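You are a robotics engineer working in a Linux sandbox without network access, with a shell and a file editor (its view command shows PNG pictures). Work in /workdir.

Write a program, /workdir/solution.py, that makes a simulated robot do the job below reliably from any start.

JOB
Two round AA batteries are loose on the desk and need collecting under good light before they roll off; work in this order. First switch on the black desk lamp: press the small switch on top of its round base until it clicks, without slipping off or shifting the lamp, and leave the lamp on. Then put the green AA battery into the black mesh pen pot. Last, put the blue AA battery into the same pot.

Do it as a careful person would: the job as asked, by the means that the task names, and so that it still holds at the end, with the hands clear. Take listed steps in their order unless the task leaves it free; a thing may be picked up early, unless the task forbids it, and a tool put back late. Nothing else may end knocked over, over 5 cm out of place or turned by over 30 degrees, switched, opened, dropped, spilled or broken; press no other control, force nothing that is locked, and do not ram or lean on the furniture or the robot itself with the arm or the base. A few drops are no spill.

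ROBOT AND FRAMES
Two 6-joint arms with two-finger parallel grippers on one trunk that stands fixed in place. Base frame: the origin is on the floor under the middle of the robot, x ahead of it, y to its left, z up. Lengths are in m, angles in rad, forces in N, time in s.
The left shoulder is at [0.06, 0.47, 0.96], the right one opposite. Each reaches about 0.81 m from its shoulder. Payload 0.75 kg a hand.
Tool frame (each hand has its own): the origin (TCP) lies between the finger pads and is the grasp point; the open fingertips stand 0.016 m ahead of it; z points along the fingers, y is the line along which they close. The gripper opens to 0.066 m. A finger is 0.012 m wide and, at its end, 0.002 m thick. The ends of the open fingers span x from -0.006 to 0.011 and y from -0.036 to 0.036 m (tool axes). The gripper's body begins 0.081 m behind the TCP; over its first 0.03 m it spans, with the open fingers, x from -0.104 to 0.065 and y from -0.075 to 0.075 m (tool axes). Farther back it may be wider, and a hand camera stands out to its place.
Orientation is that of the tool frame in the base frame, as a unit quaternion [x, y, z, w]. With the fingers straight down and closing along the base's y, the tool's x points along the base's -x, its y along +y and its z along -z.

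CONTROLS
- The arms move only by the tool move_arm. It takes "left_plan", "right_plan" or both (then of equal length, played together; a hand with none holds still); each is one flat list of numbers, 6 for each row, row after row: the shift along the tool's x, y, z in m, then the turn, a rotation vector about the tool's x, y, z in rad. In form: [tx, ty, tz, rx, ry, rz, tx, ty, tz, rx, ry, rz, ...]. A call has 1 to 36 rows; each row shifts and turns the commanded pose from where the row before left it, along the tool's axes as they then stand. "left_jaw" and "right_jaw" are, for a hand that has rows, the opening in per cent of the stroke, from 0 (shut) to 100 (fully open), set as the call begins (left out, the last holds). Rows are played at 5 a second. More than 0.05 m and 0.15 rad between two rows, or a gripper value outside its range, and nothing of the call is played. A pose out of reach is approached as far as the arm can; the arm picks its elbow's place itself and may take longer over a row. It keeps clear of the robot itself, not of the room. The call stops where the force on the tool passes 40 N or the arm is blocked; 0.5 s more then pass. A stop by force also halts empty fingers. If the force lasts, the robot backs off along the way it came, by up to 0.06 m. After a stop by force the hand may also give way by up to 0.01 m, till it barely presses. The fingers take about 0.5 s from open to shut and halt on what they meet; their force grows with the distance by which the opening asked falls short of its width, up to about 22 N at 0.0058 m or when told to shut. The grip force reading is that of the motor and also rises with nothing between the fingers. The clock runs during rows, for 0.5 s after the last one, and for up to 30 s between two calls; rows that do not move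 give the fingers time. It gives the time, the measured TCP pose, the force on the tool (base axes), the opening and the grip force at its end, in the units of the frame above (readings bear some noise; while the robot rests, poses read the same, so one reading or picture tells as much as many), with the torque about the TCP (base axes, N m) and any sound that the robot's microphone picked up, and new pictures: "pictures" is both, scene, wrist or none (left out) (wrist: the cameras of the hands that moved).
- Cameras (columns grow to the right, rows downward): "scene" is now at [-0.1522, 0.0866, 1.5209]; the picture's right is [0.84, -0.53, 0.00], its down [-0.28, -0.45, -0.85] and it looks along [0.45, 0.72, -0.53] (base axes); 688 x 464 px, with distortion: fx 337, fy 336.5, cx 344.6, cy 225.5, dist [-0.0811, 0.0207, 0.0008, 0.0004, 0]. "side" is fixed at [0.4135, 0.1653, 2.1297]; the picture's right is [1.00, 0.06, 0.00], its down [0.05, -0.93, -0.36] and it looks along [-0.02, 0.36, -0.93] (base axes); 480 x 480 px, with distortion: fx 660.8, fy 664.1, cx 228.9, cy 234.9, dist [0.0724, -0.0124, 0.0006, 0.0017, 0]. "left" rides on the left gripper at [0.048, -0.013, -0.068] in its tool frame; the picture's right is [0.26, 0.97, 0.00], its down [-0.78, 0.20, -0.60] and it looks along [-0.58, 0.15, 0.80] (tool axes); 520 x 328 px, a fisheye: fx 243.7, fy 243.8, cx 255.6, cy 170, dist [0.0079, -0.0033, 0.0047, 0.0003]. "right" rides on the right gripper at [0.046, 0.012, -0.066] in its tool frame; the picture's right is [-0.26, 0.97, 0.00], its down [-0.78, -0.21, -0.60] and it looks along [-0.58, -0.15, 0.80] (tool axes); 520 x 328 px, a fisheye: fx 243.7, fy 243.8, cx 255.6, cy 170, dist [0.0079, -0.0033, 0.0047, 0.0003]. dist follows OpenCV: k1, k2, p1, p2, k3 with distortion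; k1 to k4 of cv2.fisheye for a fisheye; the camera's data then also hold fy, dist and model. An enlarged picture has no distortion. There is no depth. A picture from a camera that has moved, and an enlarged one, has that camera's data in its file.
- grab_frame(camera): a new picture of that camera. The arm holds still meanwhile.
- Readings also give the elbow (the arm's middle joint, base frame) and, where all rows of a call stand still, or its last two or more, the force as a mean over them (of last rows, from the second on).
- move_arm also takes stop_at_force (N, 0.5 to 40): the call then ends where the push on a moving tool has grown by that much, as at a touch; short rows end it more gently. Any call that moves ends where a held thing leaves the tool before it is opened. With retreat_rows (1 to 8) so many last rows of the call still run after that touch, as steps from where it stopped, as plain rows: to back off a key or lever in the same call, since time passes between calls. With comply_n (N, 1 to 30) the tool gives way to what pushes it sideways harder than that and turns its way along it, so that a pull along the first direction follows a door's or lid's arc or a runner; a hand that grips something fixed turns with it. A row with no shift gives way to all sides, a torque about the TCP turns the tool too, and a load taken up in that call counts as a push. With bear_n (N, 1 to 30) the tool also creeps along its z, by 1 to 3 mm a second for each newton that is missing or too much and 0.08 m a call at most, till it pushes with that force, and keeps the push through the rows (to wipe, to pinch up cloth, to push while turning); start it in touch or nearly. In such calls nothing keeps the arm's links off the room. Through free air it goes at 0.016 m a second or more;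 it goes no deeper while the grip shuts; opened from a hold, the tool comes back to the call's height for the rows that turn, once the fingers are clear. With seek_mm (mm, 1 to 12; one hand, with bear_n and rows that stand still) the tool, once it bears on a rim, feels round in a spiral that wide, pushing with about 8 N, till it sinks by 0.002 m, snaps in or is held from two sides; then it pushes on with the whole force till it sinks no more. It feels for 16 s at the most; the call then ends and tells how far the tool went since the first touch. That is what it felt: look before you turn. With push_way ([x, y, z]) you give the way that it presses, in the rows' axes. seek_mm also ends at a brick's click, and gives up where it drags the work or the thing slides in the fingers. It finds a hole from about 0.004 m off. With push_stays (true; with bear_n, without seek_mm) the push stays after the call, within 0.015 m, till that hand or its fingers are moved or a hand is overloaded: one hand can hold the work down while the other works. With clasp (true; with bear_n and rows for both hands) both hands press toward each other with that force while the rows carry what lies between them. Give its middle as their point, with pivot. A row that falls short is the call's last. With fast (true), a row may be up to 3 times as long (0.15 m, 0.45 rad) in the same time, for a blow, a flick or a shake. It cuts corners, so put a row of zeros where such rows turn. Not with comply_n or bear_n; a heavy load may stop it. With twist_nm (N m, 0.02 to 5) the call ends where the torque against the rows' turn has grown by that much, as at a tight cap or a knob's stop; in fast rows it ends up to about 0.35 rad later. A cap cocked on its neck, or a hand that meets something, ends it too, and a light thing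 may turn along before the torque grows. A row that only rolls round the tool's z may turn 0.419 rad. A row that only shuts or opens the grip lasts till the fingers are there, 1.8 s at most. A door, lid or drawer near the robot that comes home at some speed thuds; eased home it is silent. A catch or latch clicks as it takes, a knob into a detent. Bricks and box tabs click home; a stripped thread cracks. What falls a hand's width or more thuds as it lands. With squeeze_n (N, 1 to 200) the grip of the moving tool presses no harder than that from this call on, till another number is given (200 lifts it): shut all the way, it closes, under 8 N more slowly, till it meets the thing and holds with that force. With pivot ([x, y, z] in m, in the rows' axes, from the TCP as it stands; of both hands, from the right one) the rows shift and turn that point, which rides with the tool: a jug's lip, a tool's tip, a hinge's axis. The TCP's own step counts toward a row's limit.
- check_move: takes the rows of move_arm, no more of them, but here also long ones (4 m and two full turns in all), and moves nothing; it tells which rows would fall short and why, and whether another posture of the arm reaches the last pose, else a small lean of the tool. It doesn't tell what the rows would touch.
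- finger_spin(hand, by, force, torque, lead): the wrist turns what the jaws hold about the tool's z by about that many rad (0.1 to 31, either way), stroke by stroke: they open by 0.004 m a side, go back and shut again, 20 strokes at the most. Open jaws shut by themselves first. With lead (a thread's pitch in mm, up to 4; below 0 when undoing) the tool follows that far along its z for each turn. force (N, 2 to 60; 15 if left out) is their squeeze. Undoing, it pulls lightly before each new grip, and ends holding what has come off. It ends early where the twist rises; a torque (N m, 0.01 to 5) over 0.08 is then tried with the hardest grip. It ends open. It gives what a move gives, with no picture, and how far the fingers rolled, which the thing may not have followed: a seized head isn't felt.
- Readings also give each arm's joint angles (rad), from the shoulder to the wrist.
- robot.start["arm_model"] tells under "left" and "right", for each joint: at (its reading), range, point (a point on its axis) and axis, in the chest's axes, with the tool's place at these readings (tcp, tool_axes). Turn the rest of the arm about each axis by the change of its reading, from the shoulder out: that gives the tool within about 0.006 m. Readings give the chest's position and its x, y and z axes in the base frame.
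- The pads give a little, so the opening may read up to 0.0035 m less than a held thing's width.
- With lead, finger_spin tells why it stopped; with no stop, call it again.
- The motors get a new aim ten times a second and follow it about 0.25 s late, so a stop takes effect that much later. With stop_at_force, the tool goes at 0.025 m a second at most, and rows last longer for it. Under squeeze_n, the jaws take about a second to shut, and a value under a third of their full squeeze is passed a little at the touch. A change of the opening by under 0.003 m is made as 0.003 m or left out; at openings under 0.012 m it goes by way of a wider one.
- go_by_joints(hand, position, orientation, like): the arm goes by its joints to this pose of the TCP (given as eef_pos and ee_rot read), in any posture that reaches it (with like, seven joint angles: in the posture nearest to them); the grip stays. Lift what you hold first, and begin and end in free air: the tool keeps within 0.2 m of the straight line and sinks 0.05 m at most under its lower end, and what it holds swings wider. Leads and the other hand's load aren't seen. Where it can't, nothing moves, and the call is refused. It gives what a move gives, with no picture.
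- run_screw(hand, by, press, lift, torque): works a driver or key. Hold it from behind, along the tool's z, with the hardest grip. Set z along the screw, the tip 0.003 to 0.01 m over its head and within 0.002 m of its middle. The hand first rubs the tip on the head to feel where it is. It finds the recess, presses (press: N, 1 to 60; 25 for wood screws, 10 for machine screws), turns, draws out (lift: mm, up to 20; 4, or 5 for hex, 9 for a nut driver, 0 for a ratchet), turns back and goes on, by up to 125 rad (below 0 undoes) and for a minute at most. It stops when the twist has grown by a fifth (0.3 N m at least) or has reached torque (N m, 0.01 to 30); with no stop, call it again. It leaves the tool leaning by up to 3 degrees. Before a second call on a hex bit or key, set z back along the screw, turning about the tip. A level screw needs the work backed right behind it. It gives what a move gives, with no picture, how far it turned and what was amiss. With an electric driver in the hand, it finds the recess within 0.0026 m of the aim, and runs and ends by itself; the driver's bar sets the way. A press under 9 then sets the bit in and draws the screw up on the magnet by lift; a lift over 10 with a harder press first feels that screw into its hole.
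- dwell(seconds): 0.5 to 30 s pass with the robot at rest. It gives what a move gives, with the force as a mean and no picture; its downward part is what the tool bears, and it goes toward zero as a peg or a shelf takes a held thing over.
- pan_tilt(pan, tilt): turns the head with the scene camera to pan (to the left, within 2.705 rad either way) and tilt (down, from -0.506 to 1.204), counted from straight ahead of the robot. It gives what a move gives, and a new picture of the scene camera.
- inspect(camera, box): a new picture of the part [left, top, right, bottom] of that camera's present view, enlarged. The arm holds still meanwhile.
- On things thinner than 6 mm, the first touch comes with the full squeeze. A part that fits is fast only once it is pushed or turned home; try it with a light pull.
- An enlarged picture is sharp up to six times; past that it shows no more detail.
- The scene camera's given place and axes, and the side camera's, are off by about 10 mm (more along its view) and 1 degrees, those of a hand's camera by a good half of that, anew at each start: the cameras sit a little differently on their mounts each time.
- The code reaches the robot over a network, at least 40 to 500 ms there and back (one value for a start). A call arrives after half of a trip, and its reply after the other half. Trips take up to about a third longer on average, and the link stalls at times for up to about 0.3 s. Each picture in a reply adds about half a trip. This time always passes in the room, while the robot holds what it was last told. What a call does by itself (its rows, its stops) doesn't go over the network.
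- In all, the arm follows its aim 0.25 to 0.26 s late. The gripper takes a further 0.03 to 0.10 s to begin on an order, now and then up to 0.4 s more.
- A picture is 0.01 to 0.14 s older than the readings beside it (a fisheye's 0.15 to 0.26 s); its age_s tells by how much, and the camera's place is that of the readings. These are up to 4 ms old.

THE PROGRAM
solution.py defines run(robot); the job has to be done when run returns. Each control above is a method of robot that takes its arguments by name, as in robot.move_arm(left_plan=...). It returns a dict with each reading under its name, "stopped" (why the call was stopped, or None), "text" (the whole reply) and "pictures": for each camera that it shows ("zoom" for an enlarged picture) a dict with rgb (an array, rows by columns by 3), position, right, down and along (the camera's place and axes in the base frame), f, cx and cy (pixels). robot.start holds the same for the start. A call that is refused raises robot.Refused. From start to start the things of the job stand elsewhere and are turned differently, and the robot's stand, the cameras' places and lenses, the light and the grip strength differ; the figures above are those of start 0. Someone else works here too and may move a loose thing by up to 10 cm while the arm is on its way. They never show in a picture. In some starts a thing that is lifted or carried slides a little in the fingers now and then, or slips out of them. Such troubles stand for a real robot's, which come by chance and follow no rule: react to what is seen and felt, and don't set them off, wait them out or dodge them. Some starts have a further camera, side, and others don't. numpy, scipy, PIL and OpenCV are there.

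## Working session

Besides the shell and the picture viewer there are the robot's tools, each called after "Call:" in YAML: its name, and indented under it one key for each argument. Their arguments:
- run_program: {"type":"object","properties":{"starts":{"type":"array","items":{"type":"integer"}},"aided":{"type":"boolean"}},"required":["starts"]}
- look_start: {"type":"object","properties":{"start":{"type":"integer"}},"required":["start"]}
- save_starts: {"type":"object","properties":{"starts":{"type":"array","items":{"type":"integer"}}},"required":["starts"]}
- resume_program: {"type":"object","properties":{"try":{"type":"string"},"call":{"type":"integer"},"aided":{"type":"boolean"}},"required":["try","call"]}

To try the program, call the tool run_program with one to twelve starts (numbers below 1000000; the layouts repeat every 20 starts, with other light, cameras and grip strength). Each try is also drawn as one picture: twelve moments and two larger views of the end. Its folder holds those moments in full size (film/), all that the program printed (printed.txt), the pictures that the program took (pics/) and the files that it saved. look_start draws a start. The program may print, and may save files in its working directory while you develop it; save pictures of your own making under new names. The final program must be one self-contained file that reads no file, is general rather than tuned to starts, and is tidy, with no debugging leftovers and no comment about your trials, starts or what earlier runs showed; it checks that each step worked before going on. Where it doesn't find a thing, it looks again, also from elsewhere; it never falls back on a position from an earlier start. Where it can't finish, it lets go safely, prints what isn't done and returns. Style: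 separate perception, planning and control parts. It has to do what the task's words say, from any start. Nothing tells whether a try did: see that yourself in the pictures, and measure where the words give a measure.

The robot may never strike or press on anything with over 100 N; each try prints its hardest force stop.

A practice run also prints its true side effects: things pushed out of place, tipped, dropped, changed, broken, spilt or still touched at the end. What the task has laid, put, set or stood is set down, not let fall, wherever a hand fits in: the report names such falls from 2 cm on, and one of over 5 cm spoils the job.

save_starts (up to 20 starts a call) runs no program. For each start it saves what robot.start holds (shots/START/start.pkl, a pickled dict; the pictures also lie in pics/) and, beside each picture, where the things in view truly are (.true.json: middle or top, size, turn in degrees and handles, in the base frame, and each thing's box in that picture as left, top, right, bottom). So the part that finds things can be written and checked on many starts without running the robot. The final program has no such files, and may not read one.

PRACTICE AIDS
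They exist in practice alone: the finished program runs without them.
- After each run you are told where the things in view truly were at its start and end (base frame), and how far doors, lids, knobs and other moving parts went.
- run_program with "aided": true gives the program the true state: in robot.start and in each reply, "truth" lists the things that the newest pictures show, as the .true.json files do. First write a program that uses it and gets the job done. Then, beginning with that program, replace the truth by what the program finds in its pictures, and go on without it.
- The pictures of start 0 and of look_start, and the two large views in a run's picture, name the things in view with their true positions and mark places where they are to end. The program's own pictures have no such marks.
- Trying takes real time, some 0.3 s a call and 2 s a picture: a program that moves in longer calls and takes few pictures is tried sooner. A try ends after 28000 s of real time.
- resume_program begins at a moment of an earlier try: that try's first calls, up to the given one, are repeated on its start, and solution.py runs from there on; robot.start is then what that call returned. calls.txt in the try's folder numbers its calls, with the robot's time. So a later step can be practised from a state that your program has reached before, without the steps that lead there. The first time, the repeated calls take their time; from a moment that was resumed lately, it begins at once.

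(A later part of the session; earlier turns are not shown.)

View /workdir/t.png

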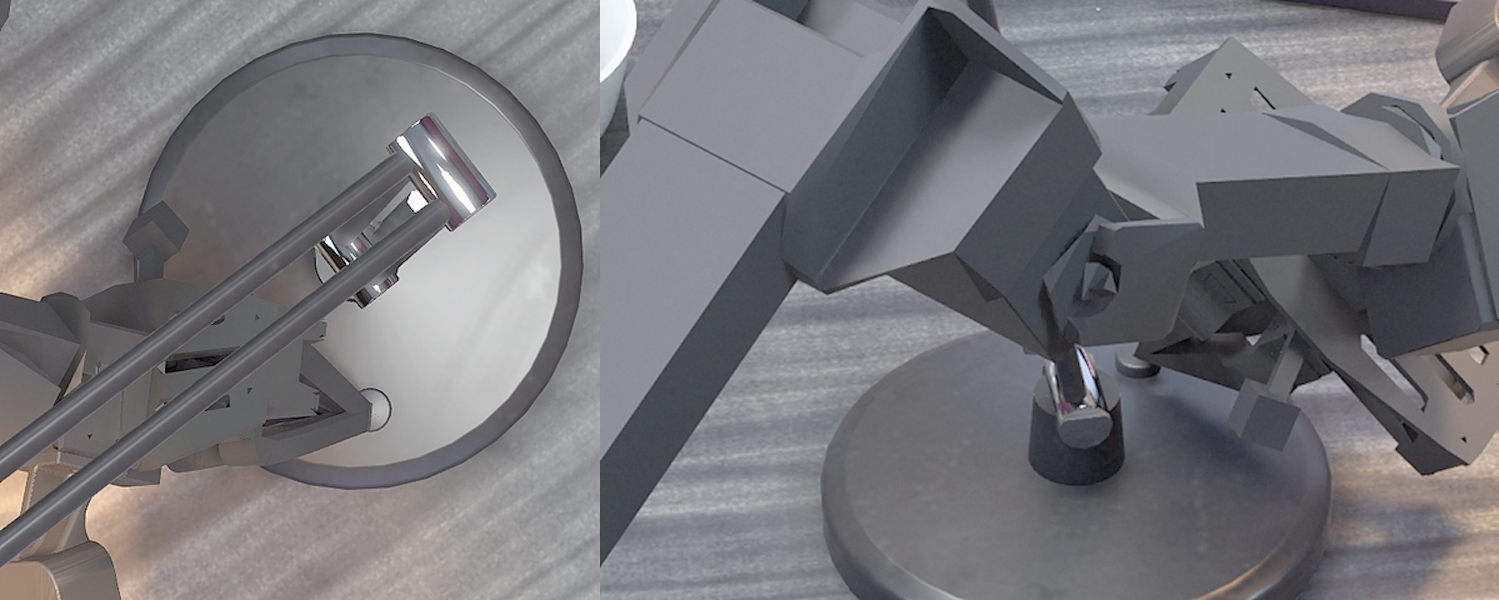

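```bash
cd /workdir && ls && wc -l src/*.py && cat src/00_head.py && cat src/30_plan.py
```

```text
base_exp.py
build.py
devlog.py
dump.py
dump2.py
ed.py
exp1.py
exp2.py
exp3.py
exp4.py
exp5.py
exp6.py
exp7.py
exp8.py
exp9.py
fingerfit.py
g1.py
g2.py
g3.py
g4.py
g5.py
g6.py
gam.py
geo.py
kin.py
lag.py
lag2.py
lag3.py
lag4.py
lib.py
mkprobe.py
mont.py
p1.py
pics
plot.py
pnp.py
runs
scat.py
seen.py
shots
sol_dbg_032.py
sol_v1.py
sol_v2.py
solution.py
src
src_v1
src_v3
src_v4
start0
stiff.py
t.png
t10.py
t11.py
t12.py
t13.py
t14.py
t15.py
t16.py
t17.py
t18.py
t19.py
t2.png
t2.py
t20.py
t21.py
t22.py
t23.py
t24.py
t25.py
t26.py
t27.py
t28.py
t29.py
t3.py
t30.py
t31.py
t32.py
t33.py
t34.py
t35.py
t36.py
t37.py
t38.py
t39.pkl
t39.py
t4.py
t40.py
t41.pkl
t41.py
t42.py
t43.py
t44.py
t45.py
t46.py
t47.pkl
t47.py
t48.py
t49.py
t5.py
t50.py
t51.pkl
t51.py
t52.py
t53.pkl
t53.py
t54.py
t55.pkl
t55.py
t56.py
t57.pkl
t57.py
t58.py
t59.py
t6.py
t60.py
t61.pkl
t61.py
t62.py
t63.py
t64.py
t65.py
t66.py
t67.py
t68.pkl
t68.py
t7.py
t70.py
t71.py
t8.py
t9.py
t_plan.py
tile.py
   93 src/00_head.py
    3 src/01_debug.py
   73 src/05_things.py
  219 src/10_view.py
   50 src/12_hand.py
  100 src/14_lamp.py
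  107 src/16_cell.py
  354 src/30_plan.py
  247 src/40_control.py
  324 src/50_job.py
 1570 total
"""Switch on the desk lamp, then put the green and the blue AA cell into the pen pot.

Parts: geometry, perception (pictures -> places), planning (places -> poses and
paths), control (poses -> robot calls) and the job itself. Units: m, rad, N.
"""
from copy import copy
from dataclasses import dataclass, field, replace
from itertools import product

import cv2
import numpy as np
from scipy import ndimage
from scipy.optimize import least_squares
from scipy.spatial.transform import Rotation

# Sizes of the things. The lamp's parts are given from the middle of its foot.
DESK_Z = 0.76
CELL_RADIUS, CELL_LENGTH, CELL_CAP = 0.0071, 0.050, 0.012
COLOUR_CHANNELS = {"green": 1, "blue": 2}
MASK_SHRINKAGE = 0.8  # pixels that a coloured patch loses at its edge
POT_RADIUS, POT_HEIGHT, POT_RIM, POT_BAND = 0.040, 0.098, 0.003, 0.006
MESH_WIRE = 0.0022
BASE_RADIUS, BASE_WALL = 0.085, 0.013
BUTTON, BUTTON_RADIUS, BUTTON_HEIGHT = np.array([0.047, -0.030, 0.025]), 0.0077, 0.0045
STEM_FOOT, STEM_KNEE, STEM_END = np.array([[0, 0, 0.045], [0, 0.045, 0.275], [0, -0.17, 0.41]])
STEM_SPREAD, STEM_RADIUS = np.array([0.009, 0, 0]), 0.0035
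LAMP_RODS = [((0, 0, 0.02), (0, 0, 0.04), 0.017), ((0, 0.012, 0.06), (0, 0.033, 0.15), 0.007),
             (STEM_FOOT + STEM_SPREAD, STEM_KNEE + STEM_SPREAD, STEM_RADIUS),
             (STEM_FOOT - STEM_SPREAD, STEM_KNEE - STEM_SPREAD, STEM_RADIUS), (STEM_KNEE, STEM_END, 0.014)]
SHADE_MOUTH, SHADE_TOP = np.array([[0, -0.222, 0.325], [0, -0.188, 0.452]])
SHADE_PROFILE = (0, 0.015, 0.075, 0.13), (0.07, 0.069, 0.031, 0.028)

# The robot's own deck, and how far from a shoulder the desk can be reached.
DECK_MIDDLE, DECK_HALF = np.array([-0.15, 0, 0.435]), np.array([0.345, 0.66, 0.4])
REACH = 0.74

# A finger in the tool frame: its tip, and how two of its edges run back from there (x, y per m).
TIP_X, TIP_Z, TIP_THICKNESS = (0.0004, 0.0101), 0.016, 0.0019
OUTER_SLOPE, INNER_SLOPE = (0.2055, 0.4232), (-0.3522, 0.0953)
FINGERTIPS, HAND_CAMERA = np.array([np.mean(TIP_X), 0, TIP_Z]), np.array([0.047, 0, -0.067])
FULL_OPENING, RELEASE_PLAY = 0.066, 0.006
GRIP_OFFSET, TIP_GAP = 0.007, 0.001

UP = np.array([0.0, 0.0, 1.0])


class Trouble(Exception):
    """A step did not work out."""


# ------------------------------------------------------------------ geometry

def unit(v):
    return v / np.maximum(np.linalg.norm(v, axis=-1, keepdims=True), 1e-12)


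def turn(rotvec):
    return Rotation.from_rotvec(rotvec).as_matrix()


def about(axis, angle):
    """Rotation matrices about axis 0, 1 or 2, for an angle or an array of angles."""
    angle = np.asarray(angle, float)
    i, j = (axis + 1) % 3, (axis + 2) % 3
    m = np.zeros(angle.shape + (3, 3))
    m[..., axis, axis] = 1
    m[..., i, i] = m[..., j, j] = np.cos(angle)
    m[..., j, i] = np.sin(angle)
    m[..., i, j] = -np.sin(angle)
    return m


def heading(angle):
    """Level unit vectors."""
    return np.stack([np.cos(angle), np.sin(angle), np.zeros_like(angle)], -1)


def bearing(v):
    return np.arctan2(v[..., 1], v[..., 0])


def level_distance(a, b):
    return np.linalg.norm((a - b)[..., :2], axis=-1)


def wrap(angle):
    return (angle + np.pi) % (2 * np.pi) - np.pi


def grid(*values):
    return [v.ravel() for v in np.meshgrid(*values)]


# ------------------------------------------------------------------ planning

UPPER_ARM, ELBOW_OFFSET, FOREARM, HAND_LENGTH = 0.30585, 0.196, 0.3, 0.1997
TOOL_ON_WRIST = np.array([[0.0, 0, 1], [0, 1, 0], [-1, 0, 0]])
JOINT_LOW = np.array([-2.9, -1.7, 0.78, -2.85, 0.24, -2.9])
JOINT_HIGH = np.array([2.9, 1.19, 2.8, 2.85, 2.1, 2.9])
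JOINT_STIFFNESS = np.array([150.0, 265, 227, 20, 37, 10])
FOLDED = np.array([0.0, -0.65, 1.5, 0.0, 1.95, 0.0])
POINTING_DOWN = np.diag([-1.0, 1, -1])
MOUTH_IN_SIGHT = np.array([-0.045, 0, 0.17])  # from the hand's camera at its first look, in tool axes
POT_SHIFT = 0.028

# The gripper's body and its cameras as balls (x, y, z, radius) in the tool frame.
HAND_BALLS = np.array(
    [[x, y, -0.094, 0.021] for x in (-0.012, 0.012) for y in (-0.058, -0.03, 0, 0.03, 0.058)]
    + [[0.054, y, -0.078, 0.019] for y in (-0.013, 0.013)]
    + [[-0.088, 0, -0.118, 0.034], [-0.05, 0, -0.125, 0.03]]
    + [[0, 0, z, 0.036] for z in (-0.125, -0.15, -0.175, -0.2)])
SHOULDER_RADIUS = 0.08
FOREARM_RADII = np.array([0.05, 0.045, 0.036, 0.028, 0.028, 0.028, 0.03, 0.032, 0.034, 0.034])


def arm_frames(shoulder, joints):
    """Elbow, wrist, TCP and tool axes for joint angles (..., 6)."""
    waist, lift, bend, roll, pitch, twist = np.moveaxis(joints, -1, 0)
    upper = about(2, waist) @ about(1, lift + ELBOW_OFFSET)
    fore = about(2, waist) @ about(1, lift + bend - np.pi / 2)
    elbow = shoulder + UPPER_ARM * upper[..., 2]
    wrist = elbow + FOREARM * fore[..., 0]
    axes = fore @ about(0, roll) @ about(1, pitch) @ about(0, twist) @ TOOL_ON_WRIST
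    return elbow, wrist, wrist + HAND_LENGTH * axes[..., 2], axes


def joints_for(shoulder, tcp, axes):
    """Joint angles for tool poses. The elbow stays up and the wrist bent to one side."""
    wrist = tcp - HAND_LENGTH * axes[..., 2] - shoulder
    span = np.linalg.norm(wrist, axis=-1)
    rise = np.arcsin(wrist[..., 2] / span)
    upper, fore = (np.arccos(np.clip((a * a + span * span - b * b) / (2 * a * span), -1, 1))
                   for a, b in ((UPPER_ARM, FOREARM), (FOREARM, UPPER_ARM)))
    waist, lift, slope = bearing(wrist), np.pi / 2 - rise - upper - ELBOW_OFFSET, fore - rise
    m = np.swapaxes(about(2, waist) @ about(1, slope), -1, -2) @ axes @ TOOL_ON_WRIST.T
    return np.stack([waist, lift, slope - lift + np.pi / 2, np.arctan2(m[..., 1, 0], -m[..., 2, 0]),
                     np.arccos(np.clip(m[..., 0, 0], -1, 1)), np.arctan2(m[..., 0, 1], m[..., 0, 2])], -1)


def joint_room(joints):
    """How far the joints are from their limits; a straight wrist counts as one."""
    return np.minimum(joints - JOINT_LOW, JOINT_HIGH - joints).min(-1)


def point_slopes(shoulder, joints, point):
    """How a point of the tool moves with each joint: an array (6, 3)."""
    _, _, tcp, axes = arm_frames(shoulder, joints + 1e-5 * np.vstack([np.zeros(6), np.eye(6)]))
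    places = tcp + axes @ point
    return (places[1:] - places[0]) / 1e-5


def tool_axes(azimuth, pitch, sideways=0.0):
    """Fingers down, with the hand camera looking toward azimuth; pitch leans them that way."""
    return about(2, azimuth) @ about(1, -pitch) @ about(0, sideways) @ POINTING_DOWN


def finger_balls(opening):
    """Points along the fingers' edges and balls within them."""
    depth = np.arange(0, 0.073, 0.008)
    z, thickness = TIP_Z - depth, TIP_THICKNESS + OUTER_SLOPE[1] * depth
    xs = TIP_X[0] + INNER_SLOPE[0] * depth, TIP_X[1] + OUTER_SLOPE[0] * depth
    half = [np.column_stack([x, opening / 2 + thickness, z, 0 * z]) for x in xs]
    half.append(np.column_stack([np.mean(xs, 0), opening / 2 + thickness / 2, z, thickness / 2]))
    half = np.concatenate(half)
    return np.concatenate([half, half * [1, -1, 1, 1]])


def rod_gap(points, start, end, radius):
    span = end - start
    share = np.clip((points - start) @ span / (span @ span), 0, 1)
    return np.linalg.norm(points - start - share[..., None] * span, axis=-1) - radius


def box_gap(*beyond):
    """Distance to a solid, from how far the points lie beyond it in each direction."""
    beyond = np.array(beyond)
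    return np.linalg.norm(np.maximum(beyond, 0), axis=0) + np.minimum(beyond.max(0), 0)


def shade_gap(points, mouth, top):
    height = (points - mouth) @ unit(top - mouth)
    radius = np.linalg.norm(np.cross(points - mouth, unit(top - mouth)), axis=-1)
    return box_gap(0.85 * (radius - np.interp(height, *SHADE_PROFILE)), -height, height - SHADE_PROFILE[0][-1])


def gaps(scene, points):
    """Distances from points to each known obstacle, by name."""
    z = points[..., 2]
    found = {"desk": z - DESK_Z,
             "deck": box_gap(*np.moveaxis(np.abs(points - DECK_MIDDLE) - DECK_HALF, -1, 0))}
    if scene.lamp is not None:
        foot = scene.lamp.foot
        found["foot"] = box_gap(level_distance(points, foot) - BASE_RADIUS, z - foot[2] - BUTTON[2])
        found["stem"] = np.min([rod_gap(points, *scene.lamp.place([a, b]), r) for a, b, r in LAMP_RODS], 0)
        found["shade"] = shade_gap(points, *scene.lamp.place([SHADE_MOUTH, SHADE_TOP]))
    if scene.pot is not None:
        wall = np.abs(level_distance(points, scene.pot) - POT_RADIUS + POT_RIM / 2) - POT_RIM / 2
        found["pot"] = box_gap(wall, z - scene.pot[2] - POT_HEIGHT)
    for colour, cell in scene.cells.items():
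        found[colour] = rod_gap(points, *cell.points(2), CELL_RADIUS)
    return found


def clearances(scene, shoulder, joints, opening, held=None):
    """For each obstacle: the least gap of the fingers (with their load) and of the rest of the arm."""
    elbow, wrist, tcp, axes = arm_frames(shoulder, joints)
    front = finger_balls(opening)
    if held is not None:
        front = np.concatenate([front, np.insert(held.points(), 3, CELL_RADIUS, axis=1)])
    balls = np.concatenate([front, HAND_BALLS])
    share = np.linspace(0, 1, len(FOREARM_RADII))[:, None]
    points = np.concatenate([tcp[..., None, :] + balls[:, :3] @ np.swapaxes(axes, -1, -2),
                             elbow[..., None, :] + share * (wrist - elbow)[..., None, :]], -2)
    radii = np.concatenate([balls[:, 3], FOREARM_RADII])
    found = {name: gap - radii for name, gap in gaps(scene, points).items()}
    hand = points[..., :len(balls), :]
    found["shoulder"] = rod_gap(hand, shoulder - 0.13 * UP, shoulder, SHOULDER_RADIUS) - balls[:, 3]
    return {name: (gap[..., :len(front)].min(-1), gap[..., len(front):].min(-1)) for name, gap in found.items()}


def clearance(scene, shoulder, joints, opening, held=None, touch=()):
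    """The least gap of all; the fingers may touch the obstacles named in touch."""
    return np.min([body if name in touch else np.minimum(fingers, body) for name, (fingers, body)
                   in clearances(scene, shoulder, joints, opening, held).items()], 0)


@dataclass
class Approach:
    """A working pose of one arm. The hand comes by way of standoff and hover, both steps from that pose."""
    side: str
    tcp: np.ndarray
    axes: np.ndarray
    hover: np.ndarray
    standoff: np.ndarray
    opening: float
    merit: float

    def follow(self, before, after):
        """Shift and turn along with a cell that is seen to lie otherwise than thought."""
        turned = about(2, wrap(2 * (bearing(after.axis) - bearing(before.axis))) / 2)
        self.tcp, self.axes = after.middle + turned @ (self.tcp - before.middle), turned @ self.axes


def best_approach(scene, side, shoulder, tcp, axes, hover, standoff, opening, liking, enough, least=0.002, **contact):
    """Of many poses with at least some clearance, the best in liking plus clearance (counted up to enough)."""
    way = tcp[:, None] + np.stack([0 * hover, hover / 2, hover, (hover + standoff) / 2, standoff], 1)
    joints = joints_for(shoulder, way, axes[:, None])
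    room = joint_room(joints).min(1)
    usable = np.flatnonzero((room > 0) & (np.ptp(joints, axis=1).max(1) < 0.9))
    if not len(usable):
        return None
    liking = liking - 0.012 * sum(np.einsum("nij,ij->n", axes, tried) > 2.8 for tried in scene.tried)
    gap = clearance(scene, shoulder, joints[usable], opening, **contact)
    merit = (np.minimum(gap.min(1), enough) + 0.3 * np.minimum(gap[:, -1], 0.06)
             + 0.05 * np.minimum(room[usable], 0.2) + liking[usable] - (gap.min(1) < least))
    best = usable[merit.argmax()]
    if gap[merit.argmax()].min() < least:
        return None
    return Approach(side, tcp[best], axes[best], hover[best], standoff[best], opening, merit.max())


def best_of(approaches):
    return max(filter(None, approaches), key=lambda approach: approach.merit, default=None)


def retreat_places(shoulder, tcp):
    """A way from above the desk back over the robot's own deck: up a little, then inward."""
    lifted = tcp + 0.03 * UP
    aside = tcp[1] - shoulder[1]
    ahead = max(0.16, np.sqrt(max(0.21 ** 2 - aside ** 2, 0)))
    return [lifted, np.array([min(tcp[0], shoulder[0] + ahead), tcp[1], max(lifted[2], 1.12)])]


def leading_point(axes):
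    """Where the shut fingertips meet the button, in the tool frame: toward their lowest corner."""
    return [0.003, 0, TIP_Z] + np.clip(-axes[..., 2, :] / 0.3, -1, 1) * [0.005, TIP_THICKNESS, 0]


def plan_press(scene, shoulders):
    """Shut fingers on the button, the hand leaning so that the arm passes between stem and shade."""
    azimuth, lean, roll = map(np.radians, grid(np.arange(0, 360, 2.5), np.arange(35, 51, 2.5),
                                               [-100, -85, -70, 70, 85, 100]))
    axes = tool_axes(azimuth, lean) @ about(2, roll)
    tcp = scene.lamp.button - np.einsum("nij,nj->ni", axes, leading_point(axes))
    hover, standoff = 0.027 * UP - 0.008 * axes[..., 0], 0.06 * UP - 0.075 * heading(azimuth)
    liking = -0.01 * (lean + np.abs(roll))
    return best_of(best_approach(scene, side, shoulder, tcp, axes, hover, standoff, 0.0, liking, 0.035,
                                 touch=("desk", "foot")) for side, shoulder in shoulders.items())


def best_grasp(scene, side, shoulder, tips, axes, opening, liking):
    """Of many poses with the fingers pointing at tips and just touching the desk, the best."""
    tcp = tips - axes @ FINGERTIPS
    lowest = tcp[:, 2] + (axes[:, 2] @ finger_balls(opening)[:, :3].T).min(1)
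    rising = axes[..., 2] / axes[:, 2:, 2]
    standoff = 0.125 * rising + 0.02 * axes[..., 0]
    return best_approach(scene, side, shoulder, tcp + (DESK_Z + TIP_GAP - lowest)[:, None] * rising, axes,
                         0.4 * standoff * UP, standoff, opening, liking + 0.45 * opening, 0.025, 0.004, touch=("desk",))


def plan_cross_grasp(scene, side, shoulder, cell):
    """A grip across the cell. Off its middle and leaning toward its long end, that end will hang low in the pot.

    A wide opening forgives more, but with a lean to the side it leaves the grip shallow.
    """
    end, pitch, sideways, offset = grid([0, np.pi], np.radians(range(-36, 43, 6)), np.radians(range(-20, 21, 5)),
                                        [-0.016, GRIP_OFFSET, 0.016])
    axes = tool_axes(bearing(cell.axis) + end, pitch, sideways)
    tips = cell.middle + offset[:, None] * heading(bearing(cell.axis) + end)
    liking = -0.006 * np.abs(pitch + np.radians(18)) - 0.01 * (offset != GRIP_OFFSET)
    return best_of(best_grasp(scene, side, shoulder, tips, axes, opening, liking - 150 * (opening * sideways) ** 2)
                   for opening in (0.042, 0.033, 0.026))


def plan_end_grasp(scene, side, shoulder, cell):
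    """A grip by the two ends, for a cell that lies too close along something."""
    flank, pitch = map(np.radians, grid([-90, 90], range(-42, 43, 6)))
    axes = tool_axes(bearing(cell.axis) + flank, pitch)
    return best_of(best_grasp(scene, side, shoulder, cell.middle, axes, opening, -0.02 * np.abs(pitch))
                   for opening in (FULL_OPENING, 0.059))


def plan_release(scene, side, shoulder, held, keep_axes=None):
    """The cell as deep in the pot as the fingers fit, the hand's camera looking steeply into it."""
    if held.endwise:
        return None
    aside, lean, flip = grid(np.radians(np.arange(-45, 46, 15)), np.radians(np.arange(10, 56, 7.5)), [0, np.pi])
    choices = tool_axes(bearing(scene.pot - shoulder) + aside, lean) @ about(2, flip)
    choices = choices if keep_axes is None else keep_axes[None]
    choice, ahead, depth = grid(range(len(choices)), np.arange(-0.016, 0.025, 0.004), np.arange(-0.016, 0.041, 0.008))
    axes = choices[choice]
    tips = scene.mouth - depth[:, None] * UP - ahead[:, None] * unit(axes[..., 0] * [1, 1, 0])
    tcp = tips - axes @ FINGERTIPS
    load = tcp[:, None] + held.points() @ np.swapaxes(axes, -1, -2)
    lowest = load[..., 2].min(1) - scene.mouth[2]
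    inside = level_distance(load, scene.pot).max(1) < POT_RADIUS - POT_RIM - CELL_RADIUS - 0.004
    hover = (0.015 - np.minimum(lowest, -depth))[:, None] * UP
    sight = axes @ MOUTH_IN_SIGHT
    standoff = scene.mouth - sight - axes @ HAND_CAMERA - tcp
    standoff[:, 2] = np.maximum(standoff[:, 2], hover[:, 2] + 0.025)
    liking = -0.18 * lowest + 0.06 * np.minimum(-unit(sight)[:, 2], 0.68)
    return best_approach(scene, side, shoulder, tcp[inside], axes[inside], hover[inside], standoff[inside],
                         held.width + RELEASE_PLAY, liking[inside], 0.009, held=held)


def plan_set_down(scene, side, shoulder, held):
    """The cell lying level on the free desk, if possible between the pot and the robot."""
    distance, aside, azimuth = grid([0.12, 0.16, 0.21], np.linspace(-1.6, 1.6, 13), np.radians(range(0, 360, 20)))
    places = scene.pot + distance[:, None] * heading(bearing(-scene.pot) + aside)
    axes = tool_axes(azimuth, -np.arcsin(held.axis[2]) * np.sign(held.axis[0]))
    opening = held.width + RELEASE_PLAY
    tcp = places + CELL_RADIUS * UP - axes @ held.middle
    tcp[:, 2] = np.maximum(tcp[:, 2], DESK_Z - (axes[:, 2] @ finger_balls(opening)[:, :3].T).min(1))
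    liking = np.minimum(gaps(scene, places)["deck"], 0.12) - 0.1 * distance - 0.015 * np.abs(aside)
    up = np.broadcast_to(UP, tcp.shape)
    return best_approach(scene, side, shoulder, tcp, axes, 0.05 * up, 0.125 * up, opening, liking, 0.04,
                         held=held, touch=("desk",))


def plan_pick(scene, shoulders, colour):
    """The best grasp; if possible one with which the cell need not be laid down on its way to the pot."""
    cell, others, grasps = scene.cells[colour], scene.without(colour), []
    for (side, shoulder), plan_grasp in product(shoulders.items(), (plan_cross_grasp, plan_end_grasp)):
        grasp = plan_grasp(others, side, shoulder, cell)
        if grasp is None:
            continue
        carrying = others, side, shoulder, cell.gripped(grasp.tcp, grasp.axes)
        release = plan_release(*carrying)
        if release or plan_set_down(*carrying):
            grasp.merit += release.merit if release else -1
            grasps.append(grasp)
    return best_of(grasps)


def plan_pot_shift(scene, shoulders, colour):
    """A small step of the pot that makes room for gripping a cell beside it, or None."""
    away = bearing(scene.pot - scene.cells[colour].middle)
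    for step in POT_SHIFT * heading(away + np.radians([0, -30, 30, -60, 60])):
        shifted_scene = replace(scene, pot=scene.pot + step)
        free = min(gap for name, gap in gaps(shifted_scene, shifted_scene.pot).items() if name not in ("desk", "pot"))
        if free > POT_RADIUS and plan_pick(shifted_scene, shoulders, colour):
            return step
    return None


def plan_pinch(scene, shoulders):
    """The fingers astride the pot's wall."""
    place, flank, pitch = map(np.radians, grid(range(0, 360, 15), [-90, 90], range(-30, 31, 10)))
    axes = tool_axes(place + flank, pitch)
    tcp = scene.mouth - 0.018 * UP + (POT_RADIUS - POT_RIM / 2) * heading(place) - axes @ FINGERTIPS
    standoff = scene.mouth - axes @ (MOUTH_IN_SIGHT + HAND_CAMERA) - tcp
    hover = np.broadcast_to(0.035 * UP, tcp.shape)
    return best_of(best_approach(scene, side, shoulder, tcp, axes, hover, standoff, 0.03, -0.02 * np.abs(pitch), 0.05,
                                 touch=("pot",)) for side, shoulder in shoulders.items())


def plan_lookout(scene, side, shoulder, place):
    """The hand's camera looking down on a place from well above."""
    axes = tool_axes(*map(np.radians, grid(range(0, 360, 20), range(-20, 31, 10))))
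    tcp = place - axes @ (HAND_CAMERA + [-0.1, 0, 0.32])
    return best_approach(scene, side, shoulder, tcp, axes, 0 * tcp, 0 * tcp, FULL_OPENING, 0.3 * tcp[:, 2], 0.08)


def subdivide(shoulder, start, end, shift, angle):
    """Joint angles from start (left out) to end, the tool moving by at most shift and angle between them."""
    _, _, tcp, axes = arm_frames(shoulder, np.linspace(start, end, 9))
    turns = Rotation.from_matrix(np.swapaxes(axes[:-1], 1, 2) @ axes[1:]).magnitude()
    count = max(8 * np.linalg.norm(np.diff(tcp, axis=0), axis=1).max() / shift, 8 * turns.max() / angle,
                np.abs(end - start).max() / (1.5 * angle))
    return np.linspace(start, end, int(count) + 2)[1:]


def path_cost(scene, shoulder, start, end, opening, held):
    """Cost and least gap of straight moves in joint space; nearness to things costs much."""
    start, end = np.broadcast_arrays(start, end)
    joints = start[:, None] + np.linspace(0, 1, 17)[1:-1, None] * (end - start)[:, None]
    each = clearances(scene, shoulder, joints, opening, held)
    gap = np.min(list(each.values()), (0, 1))
    low = np.maximum(POT_HEIGHT + 0.02 - each["desk"][0], 0)
    length = np.linalg.norm((end - start) * [0.5, 0.4, 0.3, 0.1, 0.15, 0.06], axis=-1)
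    worry = (np.maximum(0.07 - gap, 0) / 0.01) ** 2 + 2 * (low / 0.02) ** 2
    return length * (1 + worry.mean(1)), gap.min(1)


def plan_path(scene, shoulder, start, goal, opening, held=None):
    """Corners of a path in joint space that stays clear of everything known."""
    needed = min(0.025, 0.7 * clearance(scene, shoulder, np.array([start, goal]), opening, held).min())
    random = np.random.default_rng(0)

    def cost(a, b):
        value, gap = path_cost(scene, shoulder, a, b, opening, held)
        return value + 1e3 * (gap < needed)

    corners, total = [start, (2 * start + goal) / 3, (start + 2 * goal) / 3, goal], np.inf
    for spread in (1.0, 1.0, 0.6, 0.6, 0.3, 0.3, 0.15, 0.15):
        for i in (1, 2):
            tries = corners[i] + spread * random.normal(size=(40, 6)) * [0.35, 0.4, 0.4, 0.15, 0.3, 0.3]
            tries = np.vstack([corners[i], np.clip(tries, JOINT_LOW, JOINT_HIGH)])
            corners[i] = tries[(cost(corners[i - 1], tries) + cost(tries, corners[i + 1])).argmin()]
        before, total = total, cost(np.array(corners[:-1]), np.array(corners[1:])).sum()
        if total < 1e3 and spread < 0.5 and total > 0.97 * before:
            break
    if total >= 1e3:
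        raise Trouble("there is no clear way for the arm")
    return corners[1:]
```

```bash
cd /workdir && cat src/40_control.py && cat exp9.py
```

```text
# ------------------------------------------------------------------ control

# Friction and weight leave each joint this far behind its aim, moving forward and
# backward; at the shoulder that grows with each metre that the wrist is out.
LAGS = np.array([[0.002, 0.008, 0.006, 0.003, 0.004, 0.003], [-0.002, -0.009, -0.009, -0.003, -0.004, -0.003]])
LAGS_PER_REACH = np.array([[0, -0.036, 0, 0, 0, 0], [0, -0.082, 0, 0, 0, 0]])
OFFSET_DOUBT = np.diag(np.radians([1, 1, 1, 3, 3, 3]) ** 2)
BRISK, GENTLE, CREEP = 0.025, 0.010, 0.003  # m a row


class Head:
    """The head with the scene camera."""

    def __init__(self, robot):
        self.robot, self.mount, self.calibrated = robot, (np.zeros(3), np.eye(3)), False
        self.place = np.array(robot.start["pictures"]["scene"]["position"])

    def look(self, point, aside=0.0, tilt=0.78):
        pan = float(np.clip(bearing(point - self.place) + aside, -2.7, 2.7))
        picture = self.robot.pan_tilt(pan=pan, tilt=tilt)["pictures"]["scene"]
        given = View(picture)
        return View(picture, given.origin + given.axes @ self.mount[0], given.axes @ self.mount[1])

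    def zoom(self, view, point, radius):
        """An enlarged part of the present view: what lies within radius of a point."""
        half = np.clip(radius * view.pixels_per_m(point), 36, 150) * view.size / view.size[1]
        middle = np.clip(view.project(point), half, view.size - half)
        box = [int(value) for value in (*(middle - half), *(middle + half))]
        return View(self.robot.inspect(camera="scene", box=box)["pictures"]["zoom"], view.origin, view.axes)

    def calibrate(self, foot):
        """Find out from the lamp's foot, seen in each corner of the picture, how the camera sits."""
        views, feet = [], []
        for aside, tilt in ((-0.7, 0.6), (-0.8, 1.1), (0.8, 1.1), (0.7, 0.6), (0.0, 0.78)):
            view = self.look(foot, aside, tilt)
            rough, _ = fix_place(view, foot_outline, foot, 0.08, 0.005)
            place, score = fix_place(view, foot_outline, rough, 0.003, 0.005, 0.02)
            if score > 0.45:
                views.append(view)
                feet.append(place)
        if len(views) < 3:
            raise Trouble("the head does not see the lamp from enough directions")
        self.mount, self.calibrated = fit_head_mount(views, feet), True
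        if DEBUG: print('head', len(views), self.mount[0], np.degrees(Rotation.from_matrix(self.mount[1]).as_rotvec()))


class JointOffsets:
    """How far an arm's true joint angles are from its readings, as a Kalman filter."""

    def __init__(self):
        self.mean, self.doubt = np.zeros(6), OFFSET_DOUBT

    def loosen(self, share):
        self.doubt = (1 - share) * self.doubt + share * OFFSET_DOUBT

    def learn(self, slopes, sight, miss):
        """Take in that a point seen along sight lies off by miss; returns the change of the offsets."""
        noise = 0.003 ** 2 * (sight @ sight) * np.eye(3) + 0.025 ** 2 * np.outer(sight, sight)
        gain = self.doubt @ slopes @ np.linalg.inv(slopes.T @ self.doubt @ slopes + noise)
        self.mean, self.doubt = self.mean + gain @ miss, self.doubt - gain @ slopes.T @ self.doubt
        self.loosen(0.03)
        return gain @ miss


class Arm:
    """One arm with its gripper and its hand camera."""

    def __init__(self, robot, side):
        self.robot, self.side = robot, side
        self.shoulder = np.add(robot.start["chest position"], robot.start["arm_model"][side]["point"][1])
        self.offsets = JointOffsets()
        self.read(robot.start)
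        self.aim, self.bias = self.joints + self.lags(self.joints).mean(0), np.zeros(6)
        camera = View(robot.start["pictures"][side])
        self.mount = (camera.origin - self.tcp) @ self.axes, self.axes.T @ camera.axes
        self.calibrated, self.held, self.approach = False, None, None

    def read(self, reply):
        axes = Rotation.from_quat(reply[f"{self.side}_ee_rot"]).as_matrix()
        self.stand_at(joints_for(self.shoulder, np.array(reply[f"{self.side}_eef_pos"]), axes) + self.offsets.mean)
        self.opening = reply[f"{self.side}_grip_width"]
        self.force = reply[f"{self.side}_force"]
        self.heard = str(reply.get("heard", ""))

    def stand_at(self, joints):
        self.joints = joints
        _, _, self.tcp, self.axes = arm_frames(self.shoulder, joints)

    def correct(self, view, seen, known):
        """Correct the arm's idea of its own pose by a point that its camera has seen off its known place."""
        slopes = point_slopes(self.shoulder, self.joints, (seen - self.tcp) @ self.axes)
        change = self.offsets.learn(slopes, seen - view.origin, known - seen)
        self.aim = self.aim + change
        if DEBUG: before = self.tcp
        self.stand_at(self.joints + change)
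        if DEBUG: print('      offsets', np.degrees(self.offsets.mean).round(1), 'tcp moved', ((self.tcp - before) * 1000).round(1))

    def play(self, aims, rest=0, **options):
        """Move the joints' aims through the given values, a row for each where that is allowed."""
        steps = [self.aim]
        for aim in aims:
            steps.extend(subdivide(self.shoulder, steps[-1], aim, 0.045, 0.14))
        _, _, tcp, axes = arm_frames(self.shoulder, np.array(steps + [steps[-1]] * rest) - self.offsets.mean)
        rows = np.hstack([np.einsum("nij,ni->nj", axes[:-1], np.diff(tcp, axis=0)),
                          Rotation.from_matrix(np.swapaxes(axes[:-1], 1, 2) @ axes[1:]).as_rotvec()])
        self.aim = steps[-1]
        for first in range(0, len(rows), 36):
            reply = self.robot.move_arm(**{f"{self.side}_plan": rows[first:first + 36].ravel().tolist()}, **options)
            self.read(reply)
            if reply["stopped"] or "out of reach" in reply["text"]:
                self.aim = self.joints
                raise Trouble(f"the {self.side} arm was stopped: {reply['stopped'] or 'out of reach'}")

    def lags(self, joints):
        return LAGS + LAGS_PER_REACH * level_distance(arm_frames(self.shoulder, joints)[1], self.shoulder)

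    def lead(self, path, lag):
        """Aims for going along a path of joint angles, each joint led by its friction."""
        aims = []
        for before, after in zip(path, path[1:]):
            wanted = self.bias + np.where(after > before, *self.lags(after))
            lag = lag + (wanted - lag) * np.minimum(np.abs(after - before) / 0.004, 1)
            aims += [after + lag] if aims else [before + lag, after + lag]
        return aims

    def follow(self, corners, pace, rest=0, free=True):
        """Go through joint angles; moves in free air refine the joints' lead."""
        path = [self.joints]
        for corner in corners:
            path.extend(subdivide(self.shoulder, path[-1], corner, pace, 0.11))
        self.play(self.lead(path, self.aim - self.joints), rest)
        if free:
            moved = np.abs(path[-1] - path[-5:][0]) > 0.005
            self.bias = np.clip(self.bias + 0.6 * moved * (path[-1] - self.joints),
                                *(self.aim - self.joints - self.lags(self.joints)))

    def line_to(self, tcp, axes, pace):
        """Joint angles along the straight line from here to a pose."""
        shares = np.linspace(0, 1, int(np.linalg.norm(tcp - self.tcp) / pace) + 2)[:, None]
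        rotvec = Rotation.from_matrix(self.axes.T @ axes).as_rotvec()
        path = joints_for(self.shoulder, self.tcp + shares * (tcp - self.tcp), self.axes @ turn(shares * rotvec))
        if np.abs(np.diff(path, axis=0)).max() > 2:
            raise Trouble(f"the {self.side} wrist cannot turn that far")
        return path

    def slide(self, tcp, axes, pace=GENTLE, rest=2, free=True):
        self.follow(self.line_to(tcp, axes, pace)[1:], 1.5 * pace, rest, free)
        if DEBUG: print('      slide', self.robot.count, ((self.tcp - tcp) * 1000).round(1), 'bias', (self.bias * 1000).round(), self.force, self.heard)

    def settle(self, tcp, axes, within=0.002):
        """Go to a place over the work; its height matters less than its place on the level."""
        for _ in range(3):
            self.slide(tcp, axes)
            if np.linalg.norm((tcp - self.tcp) * [1, 1, 0.4]) < within:
                break

    def travel(self, scene, goal):
        """Go to joint angles by a way that is clear of the things."""
        self.bias = np.zeros(6)
        self.offsets.loosen(0.3)
        self.follow(plan_path(scene, self.shoulder, self.joints, goal, self.opening, self.held), BRISK, rest=3)
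        if DEBUG: print('      travel', self.robot.count, ((self.tcp - arm_frames(self.shoulder, goal)[2]) * 1000).round(1), 'bias', (self.bias * 1000).round())

    def go_to(self, scene, approach):
        """Go to the place from which the hand first looks at its work."""
        self.withdraw()
        self.travel(scene, joints_for(self.shoulder, approach.tcp + approach.standoff, approach.axes))
        self.approach = approach

    def withdraw(self):
        """Come back from the work the way the hand went in."""
        if self.approach is not None:
            way, self.approach = self.approach, None
            rise = (way.tcp + way.hover - self.tcp)[2]
            if rise > 0:
                self.slide(self.tcp + rise * UP, self.axes, 0.6 * GENTLE)
            if (way.tcp + way.standoff - self.tcp)[2] > 0.02:
                self.slide(way.tcp + way.standoff, self.axes)

    def fold(self, scene):
        """Fold the arm out of the head's view; while the desk is unknown, straight up and back."""
        self.withdraw()
        if np.abs(self.joints - FOLDED).max() < 0.25:
            return
        if scene.lamp is not None:
            self.travel(scene, FOLDED)
            return
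        for place in retreat_places(self.shoulder, self.tcp):
            self.slide(place, self.axes, BRISK, rest=0)
        self.follow([np.r_[self.joints[0], FOLDED[1:]], FOLDED], BRISK, rest=3)

    def touch_down(self, tcp, axes, doubt):
        """Lower the tool to about tcp, until the desk holds it back, and take most of the push off again."""
        self.slide(tcp + doubt * UP, axes, 1.5 * CREEP, free=False)
        friction = self.force[2]
        for height in np.arange(doubt - 0.002, -doubt - 0.003, -0.002):
            self.slide(tcp + height * UP, axes, free=False)
            if self.tcp[2] > tcp[2] + height + 0.001 and self.force[2] > friction + 2:
                break
        lags = self.lags(self.joints)
        sinking = np.where(point_slopes(self.shoulder, self.joints, [0, 0, TIP_Z])[:, 2] < 0, *lags)
        self.play([self.joints + self.bias + (sinking + lags.mean(0)) / 2])
        if DEBUG: print('      eased', ((self.tcp - tcp) * 1000).round(1), self.force)

    def press(self, tcp, axes, point, force):
        """Lower the tool to tcp, press a point of it straight down and rise again; tells if that clicked."""
        path = self.line_to(tcp, axes, CREEP)
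        down = self.lead(path, self.aim - self.joints)
        push = force * point_slopes(self.shoulder, path[-1], point) @ -UP / JOINT_STIFFNESS
        eased = path[-1] + self.bias + np.where(push < 0, *self.lags(path[-1]))
        self.play(down + [down[-1] + share * push for share in (0.3, 0.6, 0.85, 1, 1, 0.3)]
                  + [eased - share * push for share in (0, 0.5, 1)])
        if DEBUG: print('      press', force, ((self.tcp - tcp) * 1000).round(1), self.force, self.heard)
        return "click" in self.heard

    def grip(self, opening, rest=4):
        self.play([], rest, **{f"{self.side}_jaw": 100 * opening / FULL_OPENING})
        if DEBUG: print('      grip', self.opening, self.force)

    def release(self):
        opening, self.held = self.held.width + RELEASE_PLAY, None
        self.grip(opening)
        self.withdraw()

    def holds_cell(self):
        return self.held is not None and abs(self.opening - self.held.width) < 0.004

    def picture(self):
        return self.robot.grab_frame(camera=self.side)["pictures"][self.side]

    def look(self):
        return View(self.picture(), self.tcp + self.axes @ self.mount[0], self.axes @ self.mount[1])

    def calibrate(self):
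        """Find out from the fingers' outlines how the camera sits on the hand."""
        if self.calibrated:
            return
        pictures = [(self.robot.start[f"{self.side}_grip_width"], self.robot.start["pictures"][self.side])]
        for opening in (FULL_OPENING, 0.0):
            self.grip(opening)
            pictures.append((opening, self.picture()))
        origin, axes, share = fit_hand_mount(pictures, *self.mount)
        if DEBUG: print('    mount', origin, round(share, 2))
        if share > 0.3:
            self.mount, self.calibrated = (origin, axes), True




VARIANTS = [(0.0, 6), (0.0, 6)]
COUNT = 36
OPEN = [0.0]


def leading_point(axes):
    return [0.003, 0, TIP_Z] + np.clip(-axes[..., 2, :] / 0.3, -1, 1) * [0.005, TIP_THICKNESS + OPEN[0] / 2, 0]


def run(robot):
    job = Job(robot)
    job.take_stock()
    random = np.random.default_rng(1)
    arm, plan = job.approach("the lamp's switch", lambda: plan_press(job.scene, job.shoulders))
    button = job.scene.lamp.button
    first = True
    def truth():
        return np.array([t['centre'] for t in robot.last_truth if t['name'] == 'desk lamp switch'][0])
    for opening, force in VARIANTS:
        OPEN[0] = opening
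        arm.grip(opening, 8)
        tcp = button - plan.axes @ leading_point(plan.axes)
        out, moved, odd = [], [], []
        for i in range(COUNT):
            try:
                if i % 6 == 0:
                    for doubt, step in ((0.04, plan.hover), (0.015, 0.013 * UP), (0.007, 0.011 * UP))[(not first):]:
                        view = arm.look()
                        seen = find_button(view, button, doubt)
                        if seen is not None:
                            arm.correct(view, seen, button)
                        arm.settle(tcp + step, plan.axes, within=0.004)
                    if not first:
                        moved.append(round(1000 * np.linalg.norm(truth() - was)))
                    was, first = truth(), False
                jitter = np.r_[random.uniform(-0.002, 0.002, 2), 0]
                arm.settle(tcp + jitter + 0.012 * UP, plan.axes, within=0.003)
                click = arm.press(tcp + jitter - 0.001 * UP, plan.axes, leading_point(plan.axes), force)
                rise = (arm.tcp - tcp)[2]
                out.append("S" if rise < 0.0035 else "c" if click else "-")
                if rise < 0.0035:
                    odd.append(((jitter * 1000).round(1).tolist()[:2], round(1000 * rise, 1), arm.force))
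                    for _ in range(4):
                        arm.play([arm.aim + [0, 0, -0.01, 0, 0, 0]], 2)
                        if (arm.tcp - tcp)[2] > 0.004:
                            break
            except Trouble as t:
                out.append("STOP")
                print("Done", "".join(out), moved, odd)
                return
            arm.slide(tcp + plan.hover, plan.axes)
        print("Done", opening, force, "".join(out), 'lamp moved', moved, odd)
```

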